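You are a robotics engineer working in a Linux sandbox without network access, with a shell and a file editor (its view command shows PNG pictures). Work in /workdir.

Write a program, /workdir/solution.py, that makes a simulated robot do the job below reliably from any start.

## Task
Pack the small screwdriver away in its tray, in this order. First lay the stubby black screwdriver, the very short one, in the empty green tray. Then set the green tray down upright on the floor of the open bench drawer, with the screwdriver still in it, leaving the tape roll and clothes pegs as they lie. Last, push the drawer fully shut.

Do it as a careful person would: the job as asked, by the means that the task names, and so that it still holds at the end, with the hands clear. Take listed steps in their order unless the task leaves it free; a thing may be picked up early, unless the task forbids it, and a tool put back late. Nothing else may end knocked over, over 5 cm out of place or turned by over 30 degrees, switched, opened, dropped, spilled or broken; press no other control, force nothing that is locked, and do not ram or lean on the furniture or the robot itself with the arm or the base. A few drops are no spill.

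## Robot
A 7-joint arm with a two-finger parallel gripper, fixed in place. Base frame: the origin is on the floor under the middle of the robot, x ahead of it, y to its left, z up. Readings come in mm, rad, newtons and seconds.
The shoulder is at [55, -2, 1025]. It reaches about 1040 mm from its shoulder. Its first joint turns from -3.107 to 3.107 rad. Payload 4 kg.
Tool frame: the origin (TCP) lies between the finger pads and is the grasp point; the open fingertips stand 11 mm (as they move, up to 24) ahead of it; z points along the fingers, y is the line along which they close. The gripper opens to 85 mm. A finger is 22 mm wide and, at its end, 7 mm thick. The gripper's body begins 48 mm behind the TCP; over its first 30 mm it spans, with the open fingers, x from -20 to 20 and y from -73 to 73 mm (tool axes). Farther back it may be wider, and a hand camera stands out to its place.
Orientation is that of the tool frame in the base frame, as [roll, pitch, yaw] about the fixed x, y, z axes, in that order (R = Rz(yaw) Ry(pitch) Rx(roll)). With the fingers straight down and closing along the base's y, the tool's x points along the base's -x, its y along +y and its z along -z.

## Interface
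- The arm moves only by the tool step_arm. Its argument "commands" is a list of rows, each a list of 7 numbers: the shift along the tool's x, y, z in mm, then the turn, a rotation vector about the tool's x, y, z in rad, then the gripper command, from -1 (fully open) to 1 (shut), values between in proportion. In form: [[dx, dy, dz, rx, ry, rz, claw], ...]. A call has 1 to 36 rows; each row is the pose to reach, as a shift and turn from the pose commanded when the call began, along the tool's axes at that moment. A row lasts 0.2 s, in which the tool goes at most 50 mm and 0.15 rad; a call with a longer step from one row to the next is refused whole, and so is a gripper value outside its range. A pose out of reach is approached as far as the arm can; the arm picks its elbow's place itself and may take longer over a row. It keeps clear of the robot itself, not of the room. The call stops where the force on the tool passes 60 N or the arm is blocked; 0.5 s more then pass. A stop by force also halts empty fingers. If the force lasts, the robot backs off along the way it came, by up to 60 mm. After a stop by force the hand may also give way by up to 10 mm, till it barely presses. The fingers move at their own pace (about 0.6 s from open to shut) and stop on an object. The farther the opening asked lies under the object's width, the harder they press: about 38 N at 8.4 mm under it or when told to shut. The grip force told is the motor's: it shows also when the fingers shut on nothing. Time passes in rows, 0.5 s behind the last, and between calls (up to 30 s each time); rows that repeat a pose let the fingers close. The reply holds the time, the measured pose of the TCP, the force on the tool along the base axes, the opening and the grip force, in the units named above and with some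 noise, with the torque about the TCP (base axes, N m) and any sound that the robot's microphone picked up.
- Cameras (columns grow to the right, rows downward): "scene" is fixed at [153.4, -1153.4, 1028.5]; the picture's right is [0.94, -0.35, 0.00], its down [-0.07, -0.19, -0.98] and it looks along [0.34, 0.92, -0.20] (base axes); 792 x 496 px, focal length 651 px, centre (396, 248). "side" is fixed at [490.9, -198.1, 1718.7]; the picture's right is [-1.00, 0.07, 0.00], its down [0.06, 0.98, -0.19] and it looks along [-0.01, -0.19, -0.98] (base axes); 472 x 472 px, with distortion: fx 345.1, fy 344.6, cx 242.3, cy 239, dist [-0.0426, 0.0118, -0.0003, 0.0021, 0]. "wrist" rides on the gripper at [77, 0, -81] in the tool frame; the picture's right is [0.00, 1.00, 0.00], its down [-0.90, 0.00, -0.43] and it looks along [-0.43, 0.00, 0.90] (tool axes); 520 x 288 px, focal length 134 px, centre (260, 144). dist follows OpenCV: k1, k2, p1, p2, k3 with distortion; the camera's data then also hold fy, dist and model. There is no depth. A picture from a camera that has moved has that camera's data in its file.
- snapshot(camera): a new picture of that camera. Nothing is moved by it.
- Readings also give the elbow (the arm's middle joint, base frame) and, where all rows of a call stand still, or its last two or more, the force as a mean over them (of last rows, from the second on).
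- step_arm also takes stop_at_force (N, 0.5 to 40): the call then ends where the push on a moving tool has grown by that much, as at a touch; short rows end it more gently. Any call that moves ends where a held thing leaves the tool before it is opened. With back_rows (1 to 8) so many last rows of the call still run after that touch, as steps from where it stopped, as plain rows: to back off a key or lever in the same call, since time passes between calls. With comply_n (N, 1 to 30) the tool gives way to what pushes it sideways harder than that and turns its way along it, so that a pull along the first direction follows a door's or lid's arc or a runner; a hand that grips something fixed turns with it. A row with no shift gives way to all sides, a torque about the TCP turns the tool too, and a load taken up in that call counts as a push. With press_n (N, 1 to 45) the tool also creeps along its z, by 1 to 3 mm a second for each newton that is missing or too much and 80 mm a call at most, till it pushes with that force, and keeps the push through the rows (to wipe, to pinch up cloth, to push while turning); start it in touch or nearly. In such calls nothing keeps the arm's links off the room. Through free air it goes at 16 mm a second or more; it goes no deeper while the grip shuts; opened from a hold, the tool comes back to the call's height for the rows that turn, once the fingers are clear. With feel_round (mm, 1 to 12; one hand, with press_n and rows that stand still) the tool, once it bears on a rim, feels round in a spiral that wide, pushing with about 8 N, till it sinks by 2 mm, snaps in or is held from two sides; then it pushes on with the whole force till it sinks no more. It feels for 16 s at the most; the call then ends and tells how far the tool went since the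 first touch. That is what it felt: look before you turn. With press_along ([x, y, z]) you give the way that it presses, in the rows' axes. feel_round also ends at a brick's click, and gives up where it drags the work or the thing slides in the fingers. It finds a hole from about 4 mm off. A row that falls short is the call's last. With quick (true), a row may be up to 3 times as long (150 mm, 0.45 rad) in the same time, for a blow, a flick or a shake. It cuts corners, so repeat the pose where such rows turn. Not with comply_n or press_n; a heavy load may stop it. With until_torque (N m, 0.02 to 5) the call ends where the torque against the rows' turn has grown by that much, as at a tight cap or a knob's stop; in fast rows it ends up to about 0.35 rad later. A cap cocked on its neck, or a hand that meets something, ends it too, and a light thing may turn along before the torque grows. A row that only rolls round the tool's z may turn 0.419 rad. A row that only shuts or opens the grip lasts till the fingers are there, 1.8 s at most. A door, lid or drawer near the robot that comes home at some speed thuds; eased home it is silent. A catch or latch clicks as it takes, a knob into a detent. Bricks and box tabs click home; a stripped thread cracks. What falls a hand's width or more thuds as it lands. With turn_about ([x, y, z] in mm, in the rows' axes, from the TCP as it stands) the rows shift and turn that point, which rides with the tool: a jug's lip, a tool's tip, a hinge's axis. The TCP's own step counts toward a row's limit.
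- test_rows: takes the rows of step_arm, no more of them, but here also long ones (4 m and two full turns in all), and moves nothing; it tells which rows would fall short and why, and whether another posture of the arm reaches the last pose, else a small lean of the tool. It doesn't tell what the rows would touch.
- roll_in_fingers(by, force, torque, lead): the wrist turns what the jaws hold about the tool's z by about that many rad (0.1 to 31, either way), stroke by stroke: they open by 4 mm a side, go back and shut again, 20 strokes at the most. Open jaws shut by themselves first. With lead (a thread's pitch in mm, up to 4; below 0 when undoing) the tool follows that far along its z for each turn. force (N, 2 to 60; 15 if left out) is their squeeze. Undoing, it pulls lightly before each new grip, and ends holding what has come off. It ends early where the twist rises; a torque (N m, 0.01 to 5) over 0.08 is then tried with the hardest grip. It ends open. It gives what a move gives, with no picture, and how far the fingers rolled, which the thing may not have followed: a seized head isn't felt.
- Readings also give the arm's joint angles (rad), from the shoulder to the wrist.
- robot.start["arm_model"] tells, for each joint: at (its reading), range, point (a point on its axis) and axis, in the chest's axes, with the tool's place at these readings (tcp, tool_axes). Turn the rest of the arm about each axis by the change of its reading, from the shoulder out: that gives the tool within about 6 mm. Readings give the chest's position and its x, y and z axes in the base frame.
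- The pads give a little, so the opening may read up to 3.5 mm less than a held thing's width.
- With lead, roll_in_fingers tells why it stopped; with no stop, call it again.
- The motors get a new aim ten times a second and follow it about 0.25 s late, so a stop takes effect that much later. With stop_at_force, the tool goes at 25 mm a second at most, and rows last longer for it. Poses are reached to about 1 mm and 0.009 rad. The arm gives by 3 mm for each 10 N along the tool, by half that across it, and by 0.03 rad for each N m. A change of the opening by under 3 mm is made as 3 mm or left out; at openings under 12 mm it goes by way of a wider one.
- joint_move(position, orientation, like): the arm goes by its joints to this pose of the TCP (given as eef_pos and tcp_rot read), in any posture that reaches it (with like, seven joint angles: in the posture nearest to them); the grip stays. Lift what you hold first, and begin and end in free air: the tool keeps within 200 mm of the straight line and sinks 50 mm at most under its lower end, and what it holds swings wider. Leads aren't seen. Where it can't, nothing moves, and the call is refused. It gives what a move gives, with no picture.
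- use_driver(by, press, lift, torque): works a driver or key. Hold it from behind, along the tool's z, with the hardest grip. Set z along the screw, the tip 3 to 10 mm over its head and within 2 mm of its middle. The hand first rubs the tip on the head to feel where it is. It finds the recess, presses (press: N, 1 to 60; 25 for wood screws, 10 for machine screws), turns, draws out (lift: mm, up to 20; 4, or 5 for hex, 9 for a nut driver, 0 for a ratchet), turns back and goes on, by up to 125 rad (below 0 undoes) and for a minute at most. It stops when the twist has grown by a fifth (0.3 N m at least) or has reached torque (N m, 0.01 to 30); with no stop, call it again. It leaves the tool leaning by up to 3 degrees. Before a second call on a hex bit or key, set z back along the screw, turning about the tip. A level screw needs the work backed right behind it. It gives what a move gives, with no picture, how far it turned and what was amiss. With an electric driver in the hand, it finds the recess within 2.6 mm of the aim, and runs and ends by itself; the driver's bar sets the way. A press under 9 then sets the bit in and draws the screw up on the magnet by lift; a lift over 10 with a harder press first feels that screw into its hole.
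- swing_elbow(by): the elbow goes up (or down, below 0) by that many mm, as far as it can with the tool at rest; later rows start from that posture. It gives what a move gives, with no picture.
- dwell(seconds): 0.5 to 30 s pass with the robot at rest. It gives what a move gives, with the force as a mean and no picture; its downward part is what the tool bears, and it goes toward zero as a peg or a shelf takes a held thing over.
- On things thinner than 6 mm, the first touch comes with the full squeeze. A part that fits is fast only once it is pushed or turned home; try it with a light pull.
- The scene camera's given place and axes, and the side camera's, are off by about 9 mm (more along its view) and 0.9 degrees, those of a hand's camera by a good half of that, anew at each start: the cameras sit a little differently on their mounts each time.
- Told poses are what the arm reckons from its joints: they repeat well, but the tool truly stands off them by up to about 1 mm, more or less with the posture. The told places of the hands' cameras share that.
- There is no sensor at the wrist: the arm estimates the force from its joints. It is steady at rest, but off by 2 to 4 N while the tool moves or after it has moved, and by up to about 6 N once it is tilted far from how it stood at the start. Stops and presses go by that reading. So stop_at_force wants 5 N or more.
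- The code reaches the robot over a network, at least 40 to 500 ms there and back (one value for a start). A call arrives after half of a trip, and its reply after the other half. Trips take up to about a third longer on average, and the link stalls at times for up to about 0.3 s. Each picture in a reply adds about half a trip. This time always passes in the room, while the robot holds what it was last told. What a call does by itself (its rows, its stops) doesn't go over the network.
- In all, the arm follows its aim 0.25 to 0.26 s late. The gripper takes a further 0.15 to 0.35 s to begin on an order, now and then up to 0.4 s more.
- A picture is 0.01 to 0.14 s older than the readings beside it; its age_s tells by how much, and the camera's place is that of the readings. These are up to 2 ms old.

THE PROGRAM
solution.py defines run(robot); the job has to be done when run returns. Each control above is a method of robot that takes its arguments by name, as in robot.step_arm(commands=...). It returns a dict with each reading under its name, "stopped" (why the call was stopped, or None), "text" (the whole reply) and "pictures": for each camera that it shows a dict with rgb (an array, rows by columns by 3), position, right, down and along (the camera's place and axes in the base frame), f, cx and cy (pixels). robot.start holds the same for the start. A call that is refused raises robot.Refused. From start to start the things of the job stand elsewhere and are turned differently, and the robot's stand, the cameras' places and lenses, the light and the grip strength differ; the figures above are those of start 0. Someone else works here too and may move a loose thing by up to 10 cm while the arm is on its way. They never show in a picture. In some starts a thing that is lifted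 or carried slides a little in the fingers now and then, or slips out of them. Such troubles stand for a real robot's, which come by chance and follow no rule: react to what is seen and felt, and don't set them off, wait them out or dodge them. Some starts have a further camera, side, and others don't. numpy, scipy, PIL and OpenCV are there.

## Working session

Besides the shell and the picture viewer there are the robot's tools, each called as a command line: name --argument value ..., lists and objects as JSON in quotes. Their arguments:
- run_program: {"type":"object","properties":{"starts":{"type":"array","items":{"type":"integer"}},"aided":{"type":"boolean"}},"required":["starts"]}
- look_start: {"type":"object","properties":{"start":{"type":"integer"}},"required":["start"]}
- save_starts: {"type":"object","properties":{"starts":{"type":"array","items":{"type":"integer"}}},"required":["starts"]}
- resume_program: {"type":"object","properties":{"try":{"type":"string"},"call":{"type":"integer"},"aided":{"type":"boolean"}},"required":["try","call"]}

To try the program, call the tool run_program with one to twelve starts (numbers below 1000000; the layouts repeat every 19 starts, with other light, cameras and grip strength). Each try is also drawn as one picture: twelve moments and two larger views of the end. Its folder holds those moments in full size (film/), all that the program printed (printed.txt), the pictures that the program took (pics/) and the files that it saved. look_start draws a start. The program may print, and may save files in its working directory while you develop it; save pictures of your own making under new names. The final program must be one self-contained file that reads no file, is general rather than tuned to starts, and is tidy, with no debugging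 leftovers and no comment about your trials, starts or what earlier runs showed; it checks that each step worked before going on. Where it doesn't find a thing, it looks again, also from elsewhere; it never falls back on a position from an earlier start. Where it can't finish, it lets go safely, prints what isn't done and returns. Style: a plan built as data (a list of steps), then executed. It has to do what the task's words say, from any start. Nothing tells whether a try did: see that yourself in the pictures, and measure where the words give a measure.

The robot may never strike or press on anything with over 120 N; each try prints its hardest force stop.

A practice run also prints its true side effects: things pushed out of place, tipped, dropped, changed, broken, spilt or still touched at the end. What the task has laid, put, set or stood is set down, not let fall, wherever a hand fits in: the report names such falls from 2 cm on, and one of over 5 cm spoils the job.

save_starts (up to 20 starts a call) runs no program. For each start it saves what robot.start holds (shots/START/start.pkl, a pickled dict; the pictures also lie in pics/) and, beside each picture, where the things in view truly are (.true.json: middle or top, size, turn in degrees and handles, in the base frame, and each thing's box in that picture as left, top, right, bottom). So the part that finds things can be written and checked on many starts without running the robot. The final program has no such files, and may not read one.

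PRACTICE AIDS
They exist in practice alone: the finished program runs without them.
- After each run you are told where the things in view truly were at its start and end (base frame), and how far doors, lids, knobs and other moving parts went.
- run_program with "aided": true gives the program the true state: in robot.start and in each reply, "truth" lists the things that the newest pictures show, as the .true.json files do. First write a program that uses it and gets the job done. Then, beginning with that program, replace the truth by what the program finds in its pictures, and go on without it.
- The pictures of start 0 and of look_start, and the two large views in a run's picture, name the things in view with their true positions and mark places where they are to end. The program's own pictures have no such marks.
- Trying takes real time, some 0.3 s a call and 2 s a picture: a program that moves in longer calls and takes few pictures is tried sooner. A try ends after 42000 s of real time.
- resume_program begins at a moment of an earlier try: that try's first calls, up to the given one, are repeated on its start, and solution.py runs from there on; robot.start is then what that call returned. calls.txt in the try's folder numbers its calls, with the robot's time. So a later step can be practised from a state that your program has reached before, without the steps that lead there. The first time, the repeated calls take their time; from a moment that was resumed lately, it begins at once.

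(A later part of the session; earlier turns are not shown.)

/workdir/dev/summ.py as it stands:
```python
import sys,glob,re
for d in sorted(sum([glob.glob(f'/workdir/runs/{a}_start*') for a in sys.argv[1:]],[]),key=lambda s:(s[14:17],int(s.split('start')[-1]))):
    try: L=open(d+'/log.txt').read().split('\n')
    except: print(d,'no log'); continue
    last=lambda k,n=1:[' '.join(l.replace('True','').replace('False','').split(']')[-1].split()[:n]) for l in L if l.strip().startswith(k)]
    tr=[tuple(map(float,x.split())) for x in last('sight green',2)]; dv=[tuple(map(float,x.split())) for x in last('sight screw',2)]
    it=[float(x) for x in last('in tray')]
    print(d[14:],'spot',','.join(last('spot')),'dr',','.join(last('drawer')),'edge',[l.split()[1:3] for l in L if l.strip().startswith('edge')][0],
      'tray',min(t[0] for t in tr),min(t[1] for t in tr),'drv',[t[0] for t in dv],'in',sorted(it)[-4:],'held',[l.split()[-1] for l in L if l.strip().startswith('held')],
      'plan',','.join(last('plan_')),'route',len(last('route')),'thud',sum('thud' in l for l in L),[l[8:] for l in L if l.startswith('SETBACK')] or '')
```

```bash
cd /workdir && python3 dev/summ.py 008; for s in 31 32; do echo == $s; cut -c1-190 runs/008_start$s/log.txt | sed -n '/STEP lay/,/STEP push/p' | grep -v "obstacles\|   route" | sed 's/ F \[[^]]*\]//; s/ q \[[^]]*\]//' ; done | head -150;  sed -n '/STEP pick up the scr/,/STEP lay/p' runs/008_start20/log.txt | cut -c1-170
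```

```text
008_start20 spot 0.78,0.83 dr 0.41 edge ['236.0', '0.55'] tray 0.84 0.38 drv [0.89, 0.5, 0.58, 0.76, 0.72] in [0.18, 0.22, 0.68, 0.7] held ['4.1', '6.7'] plan 0.09,0.09,0.66,0.42,0.48,0.62 route 0 thud 1 
008_start29 spot 0.78,0.79 dr 0.58 edge ['235.0', '0.47'] tray 0.99 0.67 drv [0.9, 0.72, 0.7, 0.81, 0.76, 0.73] in [0.33, 0.73, 0.79, 0.81] held ['1.6', '3.3', '19.7'] plan 0.00,0.00,0.57,0.44,0.62 route 0 thud 1 ["Setback('a move ended early (stopped in row 6: the held thing left the tool; the commanded pose is now the measured one)')", "Setback('the green tray has slipped out of the fingers')"]
008_start31 spot 0.78,0.79 dr 0.55 edge ['235.0', '0.58'] tray 0.86 0.53 drv [0.9, 0.74, 0.71] in [0.26, 0.61, 0.74, 0.81] held ['1.9', '1.6', '1.8'] plan 0.00,0.56,1.96,1.96,0.68 route 0 thud 1 ["Setback('the green tray has slipped out of the fingers')"]
008_start32 spot 0.78,0.84 dr 0.56 edge ['237.0', '0.61'] tray 0.9 0.67 drv [0.9, 0.76, 0.67] in [0.23, 0.69, 0.74, 0.78] held ['3.0', '2.7', '1.5', '1.7'] plan 0.00,0.68,0.56,0.56,0.62 route 0 thud 0 ["Setback('the screwdriver has slipped out of the fingers')", "Setback('the green tray has slipped out of the fingers')"]
008_start33 spot 0.79,0.82 dr 0.55 edge ['233.0', '0.50'] tray 0.99 0.66 drv [0.89, 0.7, 0.72, 0.83, 0.7, 0.71] in [0.21, 0.75, 0.79, 0.79] held ['2.4', '4.7', '4.0', '4.6'] plan 0.00,0.00,1.10,1.13,0.64 route 1 thud 0 ["Setback('injected')", "Setback('injected')"]
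== 31
STEP lay the screwdriver in the tray cpu 6.4
     t33.4 n9 at [609.8 271.4 822.9] err [ 0.4 -0.6 -0.1] w 34.1   
   LOOK 5 [('stubby ', [613.0, 274.0, 809.0], -44.0, 90), ('green p', [626.0, 288.0, 762.0], 46.0, 0)]
   sight green tray [ 626.1  287.9  750.  -133.7] 1.00 0.67
     t36.2 n7 at [609.8 271.4 788.8] err [-0.9 -0.4 -0.2] w 34.1 {'stop_at_force': 8.0}  
     t39.0 n14 at [610.6 271.8 782.5] err [-0.1  0.   9.5] w 34.1 {'stop_at_force': 6} stopped in row 11: the force on the tool cha
     t40.7 n3 at [610.7 271.8 782.4] err [ 0.1  0.  -0.1] w 44.5   
     t42.0 n3 at [610.  272.2 815.3] err [-0.7  0.4  0.3] w 44.5   
  > find
     t43.9 n6 at [550.7 248.7 853.6] err [ 0.3 -0.7 -0.4] w 44.5   
   LOOK 6 [('stubby ', [614.0, 274.0, 769.0], -43.0, 90), ('green p', [626.0, 288.0, 762.0], 46.0, 0)]
   sight green tray [ 624.8  287.3  750.  -134. ] 1.00 1.00
   in tray [614.3 274.5 767.5  47. ] 0.74 1.00 True
STEP pick up the tray cpu 7.9
   plan_tray_pick [591.  314.9 782.3  46. ] 0.56
     t47.5 n5 at [591.3 314.7 824.2] err [ 0.3 -0.2 -0.1] w 22.4   
   LOOK 7 [('stubby ', [614.0, 274.0, 769.0], -43.0, 90), ('green p', [626.0, 288.0, 762.0], 46.0, 0)]
   sight green tray [ 625.3  288.8  750.  -134.2] 1.00 0.79
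     t49.1 n1 at [591.9 317.2 824.1] err [ 0.3  0.7 -0.2] w 22.4   
     t51.5 n9 at [591.3 316.8 782. ] err [-0.3  0.3 -0.3] w 22.4 {'stop_at_force': 8.0}  
   LOOK 8 [('stubby ', [614.0, 274.0, 769.0], -43.0, 90), ('green p', [626.0, 288.0, 762.0], 46.0, 0)]
   sight green tray [ 625.5  288.3  750.  -133.9] 1.00 0.74
     t54.1 n3 at [591.3 316.6 782.3] err [ 0.  -0.2  0.3] w 2.9   
     t55.4 n3 at [591.6 315.8 802.1] err [-0.  -0.7 -0.2] w 2.9   
STEP set the tray down in the drawer cpu 9.5
   LOOK 9 [('stubby ', [614.0, 274.0, 788.0], -44.0, 90), ('green p', [626.0, 288.0, 782.0], 46.0, 0)]
   held [626.  287.5 768.5  45.9] 1.00 0.61 off 1.9
     t60.6 n21 at [630.4 -14.  802.4] err [-0.6  0.1  0.1] w 2.9   
     t62.2 n3 at [630.5 -13.5 803.1] err [0.1 0.5 0.7] w 14.8   ['heard: thud']
     t63.9 n3 at [630.5 -13.6 803. ] err [ 0.  -0.1 -0.1] w 0.0   
INJECT drop
SETBACK Setback('the green tray has slipped out of the fingers')
  > regroup
  > let_go
     t64.8 n1 at [630.9 -13.8 815.8] err [ 0.4 -0.2  0.8] w 0.0   
  > find
     t67.7 n11 at [549.8 250.2 852.2] err [-0.   0.5 -1.8] w 0.0   
   LOOK 10 [('stubby ', [656.0, -57.0, 619.0], -44.0, 90), ('green p', [663.0, -40.0, 612.0], 46.0, 0)]
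   sight green tray [ 658.7  -41.8  600.  -134.5] 0.86 1.00
   in tray [648.7 -45.4 617.5  32.8] 0.61 1.00 True
     t71.5 n11 at [457.8   8.  973.5] err [-0.1 -0.7 -0.5] w 0.0   
   LOOK 11 [('stubby ', [656.0, -57.0, 619.0], -44.0, 90), ('green p', [663.0, -40.0, 612.0], 46.0, 0)]
STEP pick up the tray cpu 10.5
   plan_tray_pick [646.7   8.1 632.5  45.5] 1.96
   plan_tray_pick [646.7   8.1 632.5  45.5] 1.96
     t75.9 n14 at [647.4   7.3 674. ] err [ 0.7 -0.8 -0.5] w 22.1   
   LOOK 12 [('stubby ', [656.0, -57.0, 619.0], -44.0, 90), ('green p', [663.0, -40.0, 612.0], 46.0, 0)]
   sight green tray [ 662.7  -39.5  600.  -134. ] 1.00 0.61
     t77.2 n1 at [649.4  10.4 674.5] err [-0.9  0.1 -0. ] w 22.1   
     t79.7 n9 at [651.   10.1 632.8] err [ 0.7 -0.2  0.3] w 22.1 {'stop_at_force': 8.0}  
   LOOK 13 [('stubby ', [656.0, -57.0, 619.0], -44.0, 90), ('green p', [663.0, -40.0, 612.0], 46.0, 0)]
   sight green tray [ 663.   -39.5  600.  -134.1] 1.00 0.53
     t81.8 n3 at [651.4  10.5 632.7] err [ 0.4  0.4 -0.1] w 2.9   
     t83.1 n3 at [650.2   9.7 652.5] err [-0.1 -0.6 -0. ] w 2.9   
STEP set the tray down in the drawer cpu 11.4
   LOOK 14 [('stubby ', [655.0, -57.0, 638.0], -44.0, 90), ('green p', [662.0, -41.0, 632.0], 46.0, 0)]
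   held [663.  -40.3 619.   46.2] 1.00 0.39 off 1.6
     t84.3 n1 at [642.3  18.2 653.3] err [-0.6  0.6  0.8] w 2.9   
     t85.3 n2 at [643.8  17.5 661.8] err [ 0.9 -0.1 -0.7] w 2.9 {'stop_at_force': 8.0}  
   LOOK 15 [('stubby ', [647.0, -50.0, 648.0], -45.0, 90), ('green p', [655.0, -34.0, 642.0], 45.0, 1)]
   held [655.3 -33.4 627.9  44.7] 1.00 0.39 off 1.8
     t87.3 n5 at [642.7  17.1 641. ] err [-0.2 -0.5  0.5] w 2.9 {'stop_at_force': 8.0}  
     t90.3 n14 at [643.5  17.7 632.7] err [0.6 0.1 8.2] w 2.9 {'stop_at_force': 6} stopped in row 12: the force on the tool changed
     t91.9 n3 at [642.5  17.3 632.8] err [-1.  -0.4  0.1] w 22.1   
     t95.4 n14 at [643.4  17.1 815.4] err [ 0.9 -0.2  0.4] w 22.1   
  > find
     t98.3 n11 at [569.7 -27.7 854.3] err [0.1 0.  0.3] w 22.1   
   LOOK 16 [('stubby ', [647.0, -50.0, 619.0], -45.0, 90), ('green p', [654.0, -33.0, 612.0], 45.0, 0)]
   sight green tray [ 652.7  -32.3  600.  -134.7] 0.99 1.00
   in tray [646.9 -48.3 617.5  44.3] 0.81 1.00 True
STEP push the drawer shut cpu 12.3
== 32
STEP lay the screwdriver in the tray cpu 6.4
     t33.2 n13 at [266.3 608.9 823.5] err [0.  0.7 0.5] w 33.6   
   LOOK 5 [('stubby ', [269.0, 612.0, 810.0], -42.0, 90), ('green p', [282.0, 623.0, 762.0], 47.0, 0)]
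   sight green tray [281.4 624.5 750.   47.6] 1.00 0.67
     t34.9 n1 at [266.5 607.4 822.2] err [ 0.2 -0.6 -0.8] w 33.6   
     t36.7 n3 at [266.5 607.5 822.3] err [0.  0.1 0.1] w 45.1   
     t38.7 n3 at [266.5 606.8 822.3] err [ 0.  -0.7  0. ] w 0.0   
INJECT drop
     t40.6 n7 at [266.2 607.6 808.7] err [-0.1 -0.4 19.7] w 0.0 {'stop_at_force': 8.0} stopped in row 5: the force on the tool chang
SETBACK Setback('the screwdriver has slipped out of the fingers')
  > regroup
  > let_go
     t41.6 n1 at [265.7 607.7 817.9] err [-0.5  0.1 -0.8] w 0.0   
  > find
     t44.6 n7 at [253.2 544.5 854. ] err [0.2 0.1 0. ] w 0.0   
   LOOK 6 [('stubby ', [272.0, 614.0, 769.0], -42.0, 90), ('green p', [282.0, 623.0, 762.0], 47.0, 0)]
   sight green tray [280.6 624.4 750.   47.1] 0.99 0.94
   in tray [272.3 616.5 767.5  50.1] 0.78 1.00 True
     t50.0 n11 at [372.2 332.  973.5] err [ 1.1  0.5 -0.5] w 0.0   
   LOOK 7 [('stubby ', [272.0, 614.0, 769.0], -42.0, 90), ('green p', [282.0, 623.0, 762.0], 47.0, 0)]
STEP pick up the tray cpu 8.0
   plan_tray_pick [310.  592.1 782.3  47.1] 0.68
     t54.5 n12 at [309.5 592.1 824.2] err [-0.5 -0.  -0.1] w 22.1   
   LOOK 8 [('stubby ', [272.0, 614.0, 769.0], -42.0, 90), ('green p', [282.0, 623.0, 762.0], 47.0, 0)]
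   sight green tray [ 282.5  623.6  750.  -132.2] 0.97 0.80
     t56.2 n1 at [311.9 591.3 824. ] err [-0.3 -0.4 -0.3] w 22.1   
     t58.8 n9 at [312.3 591.9 782.2] err [ 0.1  0.2 -0.1] w 22.1 {'stop_at_force': 8.0}  
   LOOK 9 [('stubby ', [272.0, 614.0, 769.0], -42.0, 90), ('green p', [282.0, 623.0, 762.0], 47.0, 0)]
   sight green tray [281.9 623.4 750.   47.5] 0.99 0.76
     t61.3 n3 at [312.3 592.2 782.6] err [0.  0.3 0.4] w 2.9   
     t62.8 n3 at [312.2 591.6 802.6] err [-0.  -0.1  0.3] w 2.9   
STEP set the tray down in the drawer cpu 9.2
   LOOK 10 [('stubby ', [272.0, 613.0, 789.0], -41.0, 90), ('green p', [282.0, 622.0, 782.0], 48.0, 0)]
   held [281.3 623.5 767.9  47.8] 1.00 0.61 off 3.0
     t67.7 n18 at [539.7 439.6 802.1] err [ 0.1  0.1 -0.2] w 2.9   
     t74.3 n28 at [539.8 439.2 662.2] err [ 0.2 -0.3 -0.1] w 2.9 {'stop_at_force': 8.0}  
   LOOK 11 [('stubby ', [495.0, 427.0, 649.0], 2.0, 90), ('green p', [496.0, 441.0, 642.0], 90.0, 0)]
   held [495.6 441.2 627.9  90.5] 1.00 0.61 off 2.7
     t76.6 n3 at [539.9 439.3 662.6] err [0.1 0.1 0.4] w 14.7   
     t78.4 n3 at [539.8 439.2 662.5] err [-0.1 -0.1 -0.1] w 0.0   
INJECT drop
     t80.4 n5 at [540.  439.7 650.3] err [ 0.4  0.2 10. ] w 0.0 {'stop_at_force': 8.0} stopped in row 5: the force on the tool chang
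SETBACK Setback('the green tray has slipped out of the fingers')
  > regroup
  > let_go
     t83.8 n13 at [539.2 439.  814.9] err [-0.8 -0.7 -0.1] w 0.0   
  > find
     t87.3 n12 at [253.4 543.  854.1] err [ 0.  -0.3  0.1] w 0.0   
   LOOK 12 [('stubby ', [495.0, 428.0, 619.0], 1.0, 90), ('green p', [498.0, 442.0, 612.0], 90.0, 0)]
   sight green tray [499.5 443.3 600.  -89.2] 0.90 1.00
   in tray [498.6 431.2 617.5  92.7] 0.69 1.00 True
     t91.4 n11 at [370.7 330.1 973.8] err [-0.4 -1.4 -0.2] w 0.0   
   LOOK 13 [('stubby ', [495.0, 428.0, 619.0], 1.0, 90), ('green p', [498.0, 442.0, 612.0], 90.0, 0)]
STEP pick up the tray cpu 10.3
   plan_tray_pick [543.1 440.3 632.3  90.8] 0.56
   plan_tray_pick [543.1 440.3 632.3  90.8] 0.56
     t96.3 n14 at [540.8 441.2 672.1] err [-2.3  0.9 -2.2] w 22.1   
   LOOK 14 [('stubby ', [495.0, 428.0, 619.0], 1.0, 90), ('green p', [498.0, 442.0, 612.0], 90.0, 0)]
   sight green tray [497.6 441.4 600.   90.2] 1.00 0.79
     t98.0 n1 at [541.7 438.2 675.2] err [0.6 0.2 0.9] w 22.1   
     t100.6 n9 at [541.  438.3 631.7] err [-0.1  0.3 -0.6] w 22.1 {'stop_at_force': 8.0}  
   LOOK 15 [('stubby ', [495.0, 428.0, 619.0], 1.0, 90), ('green p', [498.0, 442.0, 612.0], 90.0, 0)]
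   sight green tray [497.7 441.4 600.   90.2] 1.00 0.76
     t103.0 n3 at [541.1 438.3 632.1] err [0.1 0.  0.4] w 2.9   
     t104.6 n3 at [540.9 437.7 652.2] err [-0.2 -0.3 -0.1] w 2.9   
STEP set the tray down in the drawer cpu 11.3
   LOOK 16 [('stubby ', [495.0, 428.0, 639.0], 1.0, 90), ('green p', [498.0, 441.0, 632.0], 90.0, 0)]
   held [496.9 441.3 618.6  89.9] 1.00 0.61 off 1.5
     t106.2 n1 at [539.4 439.4 651.7] err [-0.2 -0.1 -0.6] w 2.9   
     t107.6 n3 at [539.7 440.  662.9] err [0.1 0.5 0.6] w 2.9 {'stop_at_force': 8.0}  
   LOOK 17 [('stubby ', [494.0, 430.0, 649.0], 2.0, 90), ('green p', [497.0, 443.0, 643.0], 90.0, 0)]
   held [495.7 443.5 628.8  90.4] 1.00 0.61 off 1.7
     t109.9 n5 at [539.8 439.6 640.3] err [0.2 0.1 0. ] w 2.9 {'stop_at_force': 8.0}  
     t112.9 n14 at [540.1 439.7 632.2] err [0.5 0.2 7.9] w 2.9 {'stop_at_force': 6} stopped in row 11: the force on the tool changed
     t114.7 n3 at [539.2 439.6 631.9] err [-0.9 -0.1 -0.3] w 22.1   
     t118.3 n14 at [539.5 439.7 815.5] err [0.3 0.1 0.5] w 22.1   
  > find
STEP pick up the screwdriver cpu 2.7
INJECT shift screwdriver (0, 100)
   plan_driver_pick [ 54.6 627.4 778.8  90.4] 0.09
     t17.5 n12 at [ 54.1 626.5 820.7] err [-0.5 -0.9 -0.1] F [2.0, 0.5, 1.1] w 58.0 q [ 1.8  0.8  0.4  1.6 -0.5  0.5  0.4]   
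   LOOK 3 [('stubby ', [150.0, 632.0, 765.0], 0.0, 90), ('green p', [367.0, 681.0, 762.0], -157.0, 0)]
   in tray [363.7 645.1 767.5  10.9] 0.13 0.44 True
   sight screwdriver [149.5 632.  764.5  89.3] 0.50 0.86
  > find
     t20.7 n4 at [ 56.1 547.  854.6] err [ 0.8 -0.6  0.6] F [2.0, 1.1, 0.5] w 58.0 q [ 1.7  0.6  0.2  1.9 -0.6  0.2  0.6]   
   LOOK 4 [('stubby ', [150.0, 632.0, 765.0], 0.0, 90), ('green p', [367.0, 681.0, 762.0], -157.0, 0)]
   in tray [ 397.1  663.8  767.5 -157.6] 0.18 0.94 True
   sight screwdriver [150.1 633.7 764.5  88.4] 0.58 1.00
   plan_driver_pick [149.9 628.5 778.8  88.4] 0.09
     t24.3 n5 at [150.2 629.  819.5] err [ 0.3  0.5 -1.3] F [0.7, 1.9, -0.1] w 58.0 q [ 1.6  0.8  0.3  1.5 -0.5  0.6  0.5]   
   LOOK 5 [('stubby ', [150.0, 632.0, 765.0], 0.0, 90), ('green p', [367.0, 681.0, 762.0], -157.0, 0)]
   in tray [ 401.5  666.   767.5 -158. ] 0.22 1.00 True
   sight screwdriver [149.  632.4 764.5  88.7] 0.76 1.00
     t27.4 n1 at [148.5 626.3 821.3] err [-0.4 -0.9  0.5] F [0.9, 1.7, -0.9] w 58.0 q [ 1.6  0.8  0.3  1.5 -0.5  0.5  0.5]   
     t30.0 n9 at [149.1 626.9 778. ] err [ 0.2 -0.3 -0.8] F [1.1, 0.9, 0.7] w 58.0 q [ 1.5  0.9  0.2  1.6 -0.5  0.4  0.6] {'stop_at_force': 8.0}  
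   LOOK 6 [('stubby ', [150.0, 632.0, 765.0], 0.0, 90), ('green p', [367.0, 681.0, 762.0], -157.0, 0)]
   in tray [349.7 643.9 767.5  23.2] 0.12 0.70 True
   sight screwdriver [149.2 633.2 764.5  88.7] 0.72 1.00
     t33.7 n3 at [149.  628.  778.5] err [-0.1  1.1  0.5] F [1.2, 1.2, 2.7] w 34.1 q [ 1.5  0.9  0.2  1.6 -0.5  0.4  0.6]   
     t35.6 n6 at [148.5 626.9 820.4] err [-0.4 -0.3 -0.4] F [1.5, 0.5, -1.5] w 34.1 q [ 1.6  0.8  0.3  1.5 -0.5  0.5  0.5]   
STEP lay the screwdriver in the tray cpu 8.9
```

```bash
cd /workdir && ls && cat build.sh && wc -l src/* && cat src/10_base.py src/20_view.py
```

```text
build.sh
dev
pics
runs
shots
solution.py
src
start0
#!/bin/sh
cd /workdir
cat src/[1-5]*.py > solution.py
[ "$1" = dev ] && cat dev/hook.py >> solution.py
python3 -c "import solution" && wc -l solution.py
  183 src/10_base.py
  154 src/20_view.py
   65 src/25_find.py
  129 src/27_things.py
  104 src/30_arm.py
  170 src/40_plan.py
  109 src/45_scene.py
  313 src/50_job.py
 1227 total
"""Lays the stubby screwdriver in the green tray, sets the tray in the drawer, shuts the drawer.

Lengths are in mm and angles in rad; a pose is a 4 x 4 matrix in the base frame.
"""
from collections import Counter, namedtuple
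from contextlib import suppress
from itertools import product

import cv2
import numpy as np
from scipy.spatial.transform import Rotation

# The bench and its drawer. Drawer frame: origin on the ground under the middle of the
# drawer's face, x into the bench, y to the left.
BENCH_Z = 750.0
BENCH_OVERHANG = 14.0
DRAWER_FLOOR_Z = 600.0
FACE_HALF, FACE_THICK, FACE_TOP_Z = 285.0, 18.0, 715.0
WALL_INNER, WALL_OUTER, WALL_FRONT, WALL_TOP_Z = 268.0, 282.0, 30.0, 686.0
PULL_OUT, PULL_HALF, PULL_Z = 40.0, 66.0, 655.0

# Tray frame: origin in the middle of its underside, x along its length.
TRAY_HALF = np.array([65.0, 45.0])
TRAY_HEIGHT, TRAY_WALL, TRAY_CORNER = 25.0, 3.0, 9.0

# Screwdriver frame: origin in the middle of its six-sided handle, x towards the tip.
HANDLE_HALF, HANDLE_RADIUS, HANDLE_FLAT = 27.5, 17.0, 14.5
TIP_X = 67.5

# The hand.
FULL_OPENING = 85.0
FINGER_HALF, FINGER_THICK = 11.0, 7.0


class Setback(Exception):
    """An attempt did not work out; the step may be tried anew."""


# ---------------------------------------------------------------- geometry

def frame(x=0.0, y=0.0, z=0.0, yaw=0.0, pitch=0.0, roll=0.0):
    """A shift followed by turns about z, the new y and the new x; arrays give a stack of poses."""
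    x, y, z, yaw, pitch, roll = np.broadcast_arrays(x, y, z, yaw, pitch, roll)
    angles = np.stack([yaw, pitch, roll], -1).reshape(-1, 3)
    pose = np.zeros(x.shape + (4, 4))
    pose[..., :3, :3] = Rotation.from_euler("ZYX", angles).as_matrix().reshape(x.shape + (3, 3))
    pose[..., :, 3] = np.stack([x, y, z, np.ones(x.shape)], -1)
    return pose


def hand_frame(x=0.0, y=0.0, z=0.0, heading=0.0, pitch=0.0, roll=0.0):
    """Fingers down with the camera towards heading; pitch swings the fingertips that way."""
    return frame(x, y, z, heading, -np.asarray(pitch), np.pi + np.asarray(roll))


def apply(pose, points):
    """The points (n x 3) carried by a pose or by each of a stack of poses."""
    return np.asarray(points, float) @ np.swapaxes(pose[..., :3, :3], -1, -2) + pose[..., None, :3, 3]


def raised(pose, height):
    return frame(z=height) @ pose


def heading_of(pose):
    return np.arctan2(pose[..., 1, 0], pose[..., 0, 0])


def wrap(angle):
    return (angle + np.pi) % (2 * np.pi) - np.pi


def grid(*axes):
    """Every combination of the axes' values, as one array per axis."""
    return [axis.ravel() for axis in np.meshgrid(*axes, indexing="ij")]


def mismatch(first, second, points):
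    """How far the points lie apart, at most, under two poses."""
    return np.linalg.norm(apply(first, points) - apply(second, points), axis=-1).max()


Block = namedtuple("Block", "pose half top")
Block.__doc__ = "An upright obstacle: its pose, its half sizes in plan and the height of its top."


def clearance(poses, balls, blocks):
    """For each pose, the least gap between the balls (x, y, z, radius) it carries and the blocks."""
    centres = apply(poses, balls[:, :3])
    gap = np.full(centres.shape[:-2], 1000.0)
    for block in blocks:
        local = (centres - block.pose[:3, 3]) @ block.pose[:3, :3]
        excess = np.concatenate([np.abs(local[..., :2]) - block.half, centres[..., 2:] - block.top], -1)
        distance = np.linalg.norm(np.maximum(excess, 0), axis=-1) + np.minimum(excess.max(-1), 0)
        gap = np.minimum(gap, (distance - balls[:, 3]).min(-1))
    return gap


def shortfall(gap, wanted):
    """A cost that is 0 for a gap as wide as wanted and 1 for no gap at all."""
    return (np.maximum(wanted - gap, 0) / wanted) ** 2


# ---------------------------------------------------------------- shapes

def tip_reach(opening):
    """How far the fingertips stand ahead of the TCP: they swing on links as the jaws move."""
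    return np.sqrt(57.15 ** 2 - (opening / 2 - 5) ** 2) - 32.9


def fingertip_corners(opening):
    return np.array([(x, side * (opening / 2 + out), tip_reach(opening))
                     for x, side, out in product((-FINGER_HALF, FINGER_HALF), (-1, 1), (0, FINGER_THICK))])


def finger_balls(opening):
    tip, pad = tip_reach(opening), opening / 2
    return np.array([(x, side * (pad + radius), tip - back, radius)
                     for x, side, (back, radius) in product((-7.5, 0, 7.5), (-1, 1), ((3.5, 3.5), (12, 4.5), (21, 5), (30, 6)))])


def body_balls(opening):
    """The hand behind its fingers: linkage, housing, wrist, camera and brackets."""
    tip, pad = tip_reach(opening), opening / 2
    balls = [(0, 0, -z, 42 + z / 50) for z in range(110, 320, 40)]
    balls += [(87, 0, -97, 22), (55, 0, -115, 14), (-46, 0, -90, 17), (-46, 0, -110, 17)]
    for side in (-1, 1):
        balls += [(x, side * (pad + 17), tip - 48, 13) for x in (-7, 7)]
        balls += [(0, side * (pad / 2 + 32), tip - 66, 17), (0, side * (48 + pad / 6), -64, 18),
                  (0, side * 22, -72, 24), (66, side * 28, -148, 27)]
    return np.array(balls, float)


def hand_balls(opening):
    return np.vstack([finger_balls(opening), body_balls(opening)])


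def tray_rim(height, inset=0.0):
    """The tray's outline at a height, corners rounded."""
    arc = np.linspace(0, np.pi / 2, 4)
    points = []
    for quarter, signs in enumerate(((1, 1), (-1, 1), (-1, -1), (1, -1))):
        turn = arc + quarter * np.pi / 2
        points.append((TRAY_HALF - TRAY_CORNER) * signs + (TRAY_CORNER - inset) * np.c_[np.cos(turn), np.sin(turn)])
    return np.c_[np.vstack(points), np.full(16, height)]


TRAY_HULL = np.vstack([tray_rim(0), tray_rim(TRAY_HEIGHT)])
TRAY_BALLS = np.array([(x, y, 0, 0) for x, y in product(np.linspace(-65, 65, 7), np.linspace(-45, 45, 5))
                       if abs(x) == 65 or abs(y) == 45])
HANDLE_HULL = np.array([(x, HANDLE_RADIUS * np.cos(turn), HANDLE_RADIUS * np.sin(turn))
                        for x, turn in product((-HANDLE_HALF, HANDLE_HALF), np.arange(6) * np.pi / 3)])
DRIVER_BALLS = np.array([(x, y, -3, 6) for x, y in product((-22, 0, 22), (-11, 11))] + [(45, 0, 0, 3), (TIP_X - 3, 0, 0, 3)])


def tray_walls(tray):
    top = tray[2, 3] + TRAY_HEIGHT
    x, y = TRAY_HALF - TRAY_WALL / 2
    return ([Block(tray @ frame(y=side * y), (TRAY_HALF[0], TRAY_WALL / 2), top) for side in (-1, 1)]
            + [Block(tray @ frame(x=side * x), (TRAY_WALL / 2, TRAY_HALF[1]), top) for side in (-1, 1)])


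def driver_blocks(driver):
    level = frame(*driver[:3, 3], yaw=heading_of(driver))
    return [Block(level, (HANDLE_HALF, HANDLE_RADIUS), driver[2, 3] + HANDLE_FLAT),
            Block(level @ frame(x=(HANDLE_HALF + TIP_X) / 2), ((TIP_X - HANDLE_HALF) / 2, 3), driver[2, 3] + 3)]


class Drawer(namedtuple("Drawer", "pose edge")):
    """The drawer's frame, and the x at which the bench top begins in it."""

    def vantage(self):
        """A place for the camera from which it sees the open drawer's edges and floor."""
        return self.pose @ frame(60, 0, BENCH_Z + 330)

    def bench(self):
        return Block(self.pose @ frame(x=self.edge + 400), (400, 1000), BENCH_Z)

    def walls(self):
        middle = (WALL_INNER + WALL_OUTER) / 2
        return [Block(self.pose @ frame(x=FACE_THICK / 2), (FACE_THICK / 2, FACE_HALF), FACE_TOP_Z),
                Block(self.pose @ frame(x=WALL_FRONT / 2), (WALL_FRONT / 2, WALL_OUTER), WALL_TOP_Z),
                *[Block(self.pose @ frame(200, side * middle), (200, WALL_OUTER - middle), WALL_TOP_Z) for side in (-1, 1)]]


# ---------------------------------------------------------------- pictures

def climb(score, start, spread, rounds=14, count=100):
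    """Maximises a score of rows of numbers by sampling ever closer round the best row so far."""
    random = np.random.default_rng(0)
    best, spread = np.array(start, float), np.array(spread, float)
    for _ in range(rounds):
        rows = np.vstack([best, best + random.normal(size=(count, len(best))) * spread])
        values = score(rows)
        best, spread = rows[values.argmax()], spread * 0.72
    return best, values.max()


def ramp(value, zero, one):
    return np.clip((value - zero) / (one - zero), 0, 1)


def window(value, low, high, flank):
    return ramp(value, low, low + flank) * ramp(value, high, high - flank)


def wood_tint(redness, yellowness):
    """The colour of the wood in this light: the reddest of the common brownish colours."""
    brownish = (yellowness > 0.1) & (yellowness < 0.5)
    levels = np.arange(0.0, 0.36, 0.01)
    shares = np.array([np.mean(brownish & (np.abs(redness - level) < 0.02)) for level in levels])
    peaks = (shares > 0.03) & (shares >= cv2.dilate(shares, np.ones(7))[:, 0])
    wood = brownish & (np.abs(redness - levels[peaks].max(initial=0.0)) < 0.04)
    return (np.median(redness[wood]), np.median(yellowness[wood])) if wood.any() else (0.15, 0.28)


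def strokes(corners, step):
    """A line through the corners, cut into short strokes (n x 2 x 3)."""
    pieces = []
    for first, last in zip(corners[:-1], corners[1:]):
        points = np.linspace(first, last, int(np.linalg.norm(np.subtract(last, first)) / step) + 2)
        pieces.append(np.stack([points[:-1], points[1:]], 1))
    return np.vstack(pieces)


def hand_parts(opening):
    """Convex pieces of the hand that its own camera sees."""
    tip, pad = tip_reach(opening), opening / 2
    finger = [(11, pad, tip), (11, pad + 7, tip), (8, pad + 14, tip - 8), (8, pad + 15, tip - 38), (11, pad, tip - 38)]
    links = [(19, pad + 1, tip - 43), (15, pad + 11, tip - 37), (14, pad + 30, tip - 45), (20, 7, -80), (14, 74, -90)]
    palm = [(20, 16, -48), (20, -16, -48), (30, 42, -78), (30, -42, -78)]
    return [np.array([(front * x, side * y, z) for x, y, z in part for front in (-1, 1)], float)
            for part in (finger, links, palm) for side in (-1, 1)]


def pad_outline(opening):
    """The edges with which the two finger pads stand out in the hand's camera."""
    tip, pad = tip_reach(opening), opening / 2
    corners = np.array([(11, pad + 7, tip - 8), (11, pad + 7, tip), (11, pad, tip), (-11, pad, tip), (-11, pad, tip - 30)])
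    return np.vstack([strokes(corners[::-1], 1.5), strokes(corners * (1, -1, 1), 1.5)])


class View:
    """A picture of the hand's camera. Outlines run clockwise in it; what the hand hides is NaN."""

    def __init__(self, picture, hand, opening, mount_error, tint, load=()):
        self.picture, self.rgb = picture, picture["rgb"].astype(np.float32)
        self.hand, self.opening = hand, opening
        self.axes = np.array([picture["right"], picture["down"], picture["along"]]).T
        self.position = picture["position"] + hand[:3, :3] @ mount_error
        self.focal, self.centre = picture["f"], np.array([picture["cx"], picture["cy"]]) - 0.5
        self.hidden = self.shadow([apply(hand, part) for part in (*hand_parts(opening), *load)], 2)
        red, green, blue = np.log(cv2.GaussianBlur(self.rgb, (0, 0), 0.6) + 6).transpose(2, 0, 1)
        self.tint = tint or wood_tint((red - green)[~self.hidden], (green - blue)[~self.hidden])
        redder, yellower = red - green - self.tint[0], green - blue - self.tint[1]
        blind = np.where(self.hidden, np.nan, 0).astype(np.float32)
        greenness = 0.4 * yellower - redder + blind
        self.wood = window(redder, -0.14, 0.28, 0.13) * window(yellower, -0.28, 0.50, 0.10) + blind
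        self.green = ramp(greenness, 0.02, 0.22) * window(redder, -0.55, 1, 0.1) * window(yellower, -0.50, 0.25, 0.12)
        self.grey = window(redder, -0.40, -0.03, 0.11) * ramp(yellower, -0.01, -0.14) * ramp(greenness, 0.24, 0.16)
        self.ungreen = ramp(greenness, 0.24, 0.04)
        self.foreign = ramp(np.hypot(redder, np.minimum(yellower / 3, 0) + np.maximum(yellower - 0.13, 0)), 0.08, 0.18) + blind
        self.dark = blind - green
        self.thin = blind + np.abs(blue - np.log(cv2.medianBlur(picture["rgb"][..., 2].copy(), 17) + np.float32(6)))

    def project(self, points):
        local = (points - self.position) @ self.axes
        return self.centre + self.focal * local[..., :2] / np.maximum(local[..., 2:], 1.0)

    def pixel_size(self, pose):
        return np.linalg.norm(pose[:3, 3] - self.position) / self.focal

    def shadow(self, solids, margin):
        """The pixels behind these convex solids."""
        mask = np.zeros(self.rgb.shape[:2], np.uint8)
        for corners in solids:
            cv2.fillConvexPoly(mask, cv2.convexHull(np.round(self.project(corners)).astype(np.int32)), 1)
        return cv2.dilate(mask, cv2.getStructuringElement(cv2.MORPH_ELLIPSE, (2 * margin + 1,) * 2)) > 0

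    @staticmethod
    def sample(layer, pixels):
        where = pixels.reshape(-1, pixels.shape[-2], 2).astype(np.float32)
        return cv2.remap(layer, where, None, cv2.INTER_LINEAR, borderValue=np.nan).reshape(pixels.shape[:-1])

    def plan(self, layer, origin, size, cell):
        """The layer as seen from straight above, on a level field that has its corner at origin; rows run along x."""
        x, y = np.meshgrid(*(np.arange(0, length, cell) for length in size), indexing="ij")
        return self.sample(layer, self.project(apply(origin, np.stack([x, y, 0 * x], -1))))

    def silhouette(self, pose, corners):
        """The outline of a convex solid at this pose, as strokes in its own frame."""
        ring = cv2.convexHull(self.project(apply(pose, corners)).astype(np.float32), returnPoints=False)[:, 0]
        return strokes(corners[[*ring, ring[0]]], 3 * self.pixel_size(pose))

    def steps(self, layer, poses, outline, reach):
        """For each pose, how far the layer drops across each stroke from within to without; and its length."""
        first, last = (self.project(apply(poses, outline[:, end])) for end in (0, 1))
        along = last - first
        length = np.linalg.norm(along, axis=-1) + 1e-6
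        inward = reach * along[..., ::-1] * (-1, 1) / length[..., None]
        middle = (first + last) / 2
        return self.sample(layer, middle + inward) - self.sample(layer, middle - inward), length

    def contrast(self, layer, poses, outline, reach):
        """The mean drop along an outline; hidden strokes count as none."""
        drop, length = self.steps(layer, poses, outline, reach)
        return np.nansum(drop * length, -1) / length.sum(-1)


def find_mount_error(views):
    """By how much the hand's camera sits off its told place, from where the open fingers show."""
    light = np.sqrt(np.max([view.rgb.max(-1) for view in views], axis=0))
    dark = cv2.GaussianBlur(-np.minimum(light, np.percentile(light, 50)), (0, 0), 0.6)
    view, outline = views[0], pad_outline(views[0].opening)
    error = np.zeros(3)
    for reach, spread in ((3.0, 5.0), (1.2, 1.5)):
        error, _ = climb(lambda rows: view.contrast(dark, view.hand @ frame(*-rows.T), outline, reach), error, [spread] * 3, count=300)
    return error


class Eye:
    """The hand's camera, with what has been learnt about its mount and the light."""

    def __init__(self, robot, arm):
        self.robot, self.arm = robot, arm
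        self.mount_error, self.tint = np.zeros(3), None
        self.mount = np.linalg.inv(self.told_pose(robot.start["pictures"]["wrist"])) @ arm.pose

    @staticmethod
    def told_pose(picture):
        return np.vstack([np.column_stack([picture[key] for key in ("right", "down", "along", "position")]), (0, 0, 0, 1)])

    def view(self, picture, load=()):
        return View(picture, self.told_pose(picture) @ self.mount, self.arm.width, self.mount_error, self.tint, load)

    def look(self, load=()):
        return self.view(self.robot.snapshot(camera="wrist")["pictures"]["wrist"], load)
```

```bash
cd /workdir && cat src/25_find.py src/27_things.py
```

```text
# ---------------------------------------------------------------- finding the drawer

USUAL_EDGE = 236.0


def patch(xs, ys, z):
    return np.array([(x, y, z) for x, y in product(xs, ys)], float)


def spot_drawer(views):
    """A rough place of the drawer, as a wooden box that juts out of the wooden bench; and how well that fits."""
    across = np.linspace(-250, 250, 7)
    patches = [(patch((15, 50), across, 700), 1.0), (patch((120, 200), across, 700), 0.5),
               (patch((290, 380), np.linspace(-330, 330, 7), BENCH_Z), 1.0), (patch((-45, -100), across, 640), -1.0),
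               (patch((20, 70, 120), (340, 400), 640), -0.7), (patch((20, 70, 120), (-340, -400), 640), -0.7)]
    points = np.vstack([part for part, _ in patches])
    weights = np.concatenate([np.full(len(part), weight / len(part)) for part, weight in patches])

    def score(rows):
        places = apply(frame(rows[:, 0], rows[:, 1], 0, rows[:, 2]), points)
        votes = np.array([2 * view.sample(view.wood, view.project(places)) - 1 for view in views])
        return (np.nansum(votes, 0) / np.maximum((~np.isnan(votes)).sum(0), 1)) @ weights / np.abs(weights).sum()

    rows = np.column_stack(grid(np.arange(-900, 901, 45), np.arange(-900, 901, 45), np.radians(np.arange(0, 360, 15))))
    rows = rows[(np.hypot(rows[:, 0], rows[:, 1]) < 900) & (rows[:, 0] * np.cos(rows[:, 2]) + rows[:, 1] * np.sin(rows[:, 2]) > 0)]
    best, value = max((climb(score, row, (30, 30, 0.12), rounds=8) for row in rows[np.argsort(-score(rows))[:8]]), key=lambda found: found[1])
    return Drawer(frame(*best[:2], 0, best[2]), USUAL_EDGE), value


def drawer_outline(drawer, view):
    """The edges with which the drawer's face and sides stand out against the ground."""
    face = [(FACE_THICK, -FACE_HALF), (0, -FACE_HALF), (0, FACE_HALF), (FACE_THICK, FACE_HALF)]
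    depth = max(drawer.edge - 70, FACE_THICK + 30)
    lines = [[(x, y, FACE_TOP_Z) for x, y in face],
             [(FACE_THICK + 20, WALL_OUTER, WALL_TOP_Z), (depth, WALL_OUTER, WALL_TOP_Z)],
             [(depth, -WALL_OUTER, WALL_TOP_Z), (FACE_THICK + 20, -WALL_OUTER, WALL_TOP_Z)]]
    return np.vstack([strokes(line, 8) for line in lines])


def fit_drawer(view, guess):
    """The drawer's frame from a picture taken above it, and how clearly its edges show."""
    pose = guess.pose
    outline = drawer_outline(guess, view)
    for reach, spread in ((9.0, 20.0), (4.0, 8.0), (1.5, 3.0)):
        layer = cv2.GaussianBlur(view.wood, (0, 0), 0.7)
        row, value = climb(lambda rows: view.contrast(layer, pose @ frame(rows[:, 0], rows[:, 1], 0, rows[:, 2]), outline, reach),
                           np.zeros(3), (spread, spread, spread / 280))
        pose = pose @ frame(*row[:2], 0, row[2])
    return pose, value


def fit_bench_edge(view, pose):
    """Where the bench top begins in the drawer's frame, from a picture taken above the top; and how clearly that shows."""
    outline = np.vstack([strokes([(0, first, BENCH_Z), (0, last, BENCH_Z)], 8) for first, last in ((-360, -300), (300, 560))])
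    edges = np.arange(-40, 400, 1.0)
    values = view.contrast(cv2.GaussianBlur(view.wood, (0, 0), 0.7), pose @ frame(x=edges), outline, 1.5)
    return edges[values.argmax()], values.max()


def juts_out(view, drawer):
    """Whether any of the drawer shows in front of the bench top, in a picture taken above the top's edge."""
    strip = patch(drawer.edge - np.array([20, 35, 50]), (-240, -190, -140, 140, 190, 240), FACE_TOP_Z)
    return np.nanmean(view.sample(view.wood, view.project(apply(drawer.pose, strip)))) > 0.5


# ---------------------------------------------------------------- finding the tray and the screwdriver

Cue = namedtuple("Cue", "hull layer step weight")
Cue.__doc__ = "A convex part that stands out in a layer of the picture by about this step."

Kind = namedtuple("Kind", "name cues size rest")
Kind.__doc__ = "A thing to look for: its cues, its rough radius, and the height of its origin over its support."

Field = namedtuple("Field", "corner size")
Field.__doc__ = "A level rectangle that things may lie on: the pose of its corner and its lengths."

Sighting = namedtuple("Sighting", "pose match seen")
Sighting.__doc__ = "A pose, how well the visible outline fits the picture (0 to 1), and which share of it is visible."


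def turned(profile):
    """Points on a solid of revolution about x, from its profile of (x, radius)."""
    return np.array([(x, radius * np.cos(turn), radius * np.sin(turn)) for (x, radius), turn in product(profile, np.arange(12) * np.pi / 6)])


HANDLE_SHAPE = turned([(-HANDLE_HALF, 12), (3 - HANDLE_HALF, 15), (HANDLE_HALF - 3, 15), (HANDLE_HALF, 12)])
SHAFT_SHAPE = turned([(HANDLE_HALF + 8, 3), (TIP_X - 3, 3)])
TRAY = Kind("green tray", [Cue(TRAY_HULL, "green", 0.6, 1.0)], 45.0, 0.0)
DRIVER = Kind("screwdriver", [Cue(HANDLE_SHAPE, "grey", 0.5, 0.4), Cue(HANDLE_SHAPE, "dark", 0.4, 0.35),
                              Cue(SHAFT_SHAPE, "grey", 0.4, 0.13), Cue(SHAFT_SHAPE, "thin", 0.25, 0.12)], 18.0, HANDLE_FLAT)
PACKED = Kind("screwdriver", [Cue(HANDLE_SHAPE, "dark", 0.4, 0.6), Cue(HANDLE_SHAPE, "ungreen", 0.3, 0.2),
                              Cue(SHAFT_SHAPE, "ungreen", 0.2, 0.1), Cue(SHAFT_SHAPE, "thin", 0.15, 0.1)], 18.0, HANDLE_FLAT)


def level_shift(rows):
    """Slides and turns on a level support."""
    return frame(rows[..., 0], rows[..., 1], 0, rows[..., 2] / 50)


def scorer(view, kind, pose, reach):
    """Rates poses near this one by how the thing's outlines lie on the edges in the picture."""
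    outlines = [view.silhouette(pose, cue.hull) for cue in kind.cues]
    return lambda poses: sum(cue.weight / cue.step * view.contrast(getattr(view, cue.layer), poses, outline, reach)
                             for cue, outline in zip(kind.cues, outlines))


def judge(view, kind, pose):
    match = seen = 0.0
    for cue in kind.cues:
        drop, length = view.steps(getattr(view, cue.layer), pose, view.silhouette(pose, cue.hull), max(3.2 / view.pixel_size(pose), 1.8))
        visible = ~np.isnan(drop)
        match += cue.weight * np.sum(np.clip(drop[visible] / cue.step, -1, 1) * length[visible]) / (length[visible].sum() + 1)
        seen += cue.weight * length[visible].sum() / length.sum()
    return Sighting(pose, match, seen)


def fit_thing(view, kind, pose, spread, shift=level_shift):
    """Shifts a pose till it fits the picture best."""
    for reach, scale in ((max(spread / view.pixel_size(pose) / 2, 1.6), spread), (1.3, spread / 4)):
        score = scorer(view, kind, pose, reach)
        pose = pose @ shift(climb(lambda rows: score(pose @ shift(rows)), np.zeros(3), [scale] * 3, rounds=9, count=60)[0])
    return judge(view, kind, pose)


def blobs(view, kind, field, count):
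    """Places in the field where the thing's layer stands out in a patch of about its size."""
    cell, origin = kind.size / 5, field.corner @ frame(z=HANDLE_FLAT)
    plan = view.plan(getattr(view, kind.cues[0].layer), origin, field.size, cell)
    known = (~np.isnan(plan)).astype(np.float32)
    near, far = (cv2.GaussianBlur(np.nan_to_num(plan), (0, 0), sigma) / (cv2.GaussianBlur(known, (0, 0), sigma) + 1e-6) for sigma in (3, 9))
    excess = (near - far) * known
    peaks = np.argwhere((excess > 0.1) & (excess >= cv2.dilate(excess, np.ones((9, 9)))))
    peaks = peaks[np.argsort(-excess[tuple(peaks.T)])[:count]]
    return [field.corner @ frame(*cell * peak, kind.rest) for peak in peaks]


def search(view, kind, places):
    """Sightings of the thing lying, turned any way, near one of the places."""
    sightings = []
    slides = level_shift(np.column_stack(grid(*[np.linspace(-0.9, 0.9, 10) * kind.size] * 2, [0])))
    for place in places:
        reach = max(0.25 * kind.size / view.pixel_size(place), 1.6)
        trials = []
        for pose in place @ frame(yaw=np.radians(np.arange(0, 180, 12))):
            values = scorer(view, kind._replace(cues=kind.cues[:2]), pose, reach)(pose @ slides)
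            trials.append((values.max(), pose @ slides[values.argmax()]))
        for _, pose in sorted(trials, key=lambda trial: -trial[0])[:2]:
            sightings += [fit_thing(view, kind, pose @ frame(yaw=turn), kind.size / 4) for turn in (0, np.pi)]
    return sightings


def lies_on(pose, field):
    place = (np.linalg.inv(field.corner) @ pose)[:2, 3]
    return bool((place > 0).all() and (place < field.size).all())


def merit(sighting):
    return sighting.match * sighting.seen ** 0.5


def lies_in(driver, tray):
    """Whether all of the screwdriver is within the tray's walls."""
    ends = apply(np.linalg.inv(tray) @ driver, [(-HANDLE_HALF, -10, 0), (-HANDLE_HALF, 10, 0), (TIP_X, 0, 0)])
    return bool((np.abs(ends[:, :2]) < TRAY_HALF + 1).all() and (np.abs(ends[:, 2] - HANDLE_FLAT) < TRAY_HEIGHT).all())


def search_tray(view, tray):
    """The best sighting of the screwdriver in the tray."""
    places = tray @ frame(*grid((-28, 0, 28), (-12, 12)), TRAY_WALL + HANDLE_FLAT)
    return max(search(view, PACKED, places), key=lambda sighting: merit(sighting) + 0.15 * lies_in(sighting.pose, tray))


def fit_held(view, kind, grip):
    """Finds a held thing anew: between the pads it can slide and swing in their plane."""
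    inverse = np.linalg.inv(grip)
    return fit_thing(view, kind, view.hand @ inverse, 5.0,
                     lambda rows: grip @ frame(rows[..., 0], 0, rows[..., 1], pitch=rows[..., 2] / 70) @ inverse)


def find_obstacles(view, field, height, known):
    """Blocks round all in the field that is neither bare wood nor a known solid; large patches go piece by piece."""
    cell, origin = 4.0, field.corner @ frame(z=height / 2)
    layer = np.where(view.shadow(known, 5), np.nan, view.foreign).astype(np.float32)
    marked = cv2.morphologyEx((view.plan(layer, origin, field.size, cell) > 0.5).astype(np.uint8), cv2.MORPH_OPEN, np.ones((2, 2)))
    marked[::45], marked[:, ::45] = 0, 0
    blocks = []
    for contour in cv2.findContours(marked, cv2.RETR_EXTERNAL, cv2.CHAIN_APPROX_SIMPLE)[0]:
        (column, row), (wide, long), angle = cv2.minAreaRect(contour)
        if (wide + 1) * (long + 1) * cell ** 2 > 250:
            pose = field.corner @ frame(cell * row, cell * column, 0, -np.radians(angle))
            blocks.append(Block(pose, cell * (np.array([long, wide]) + 1) / 2, pose[2, 3] + height))
    return blocks
```

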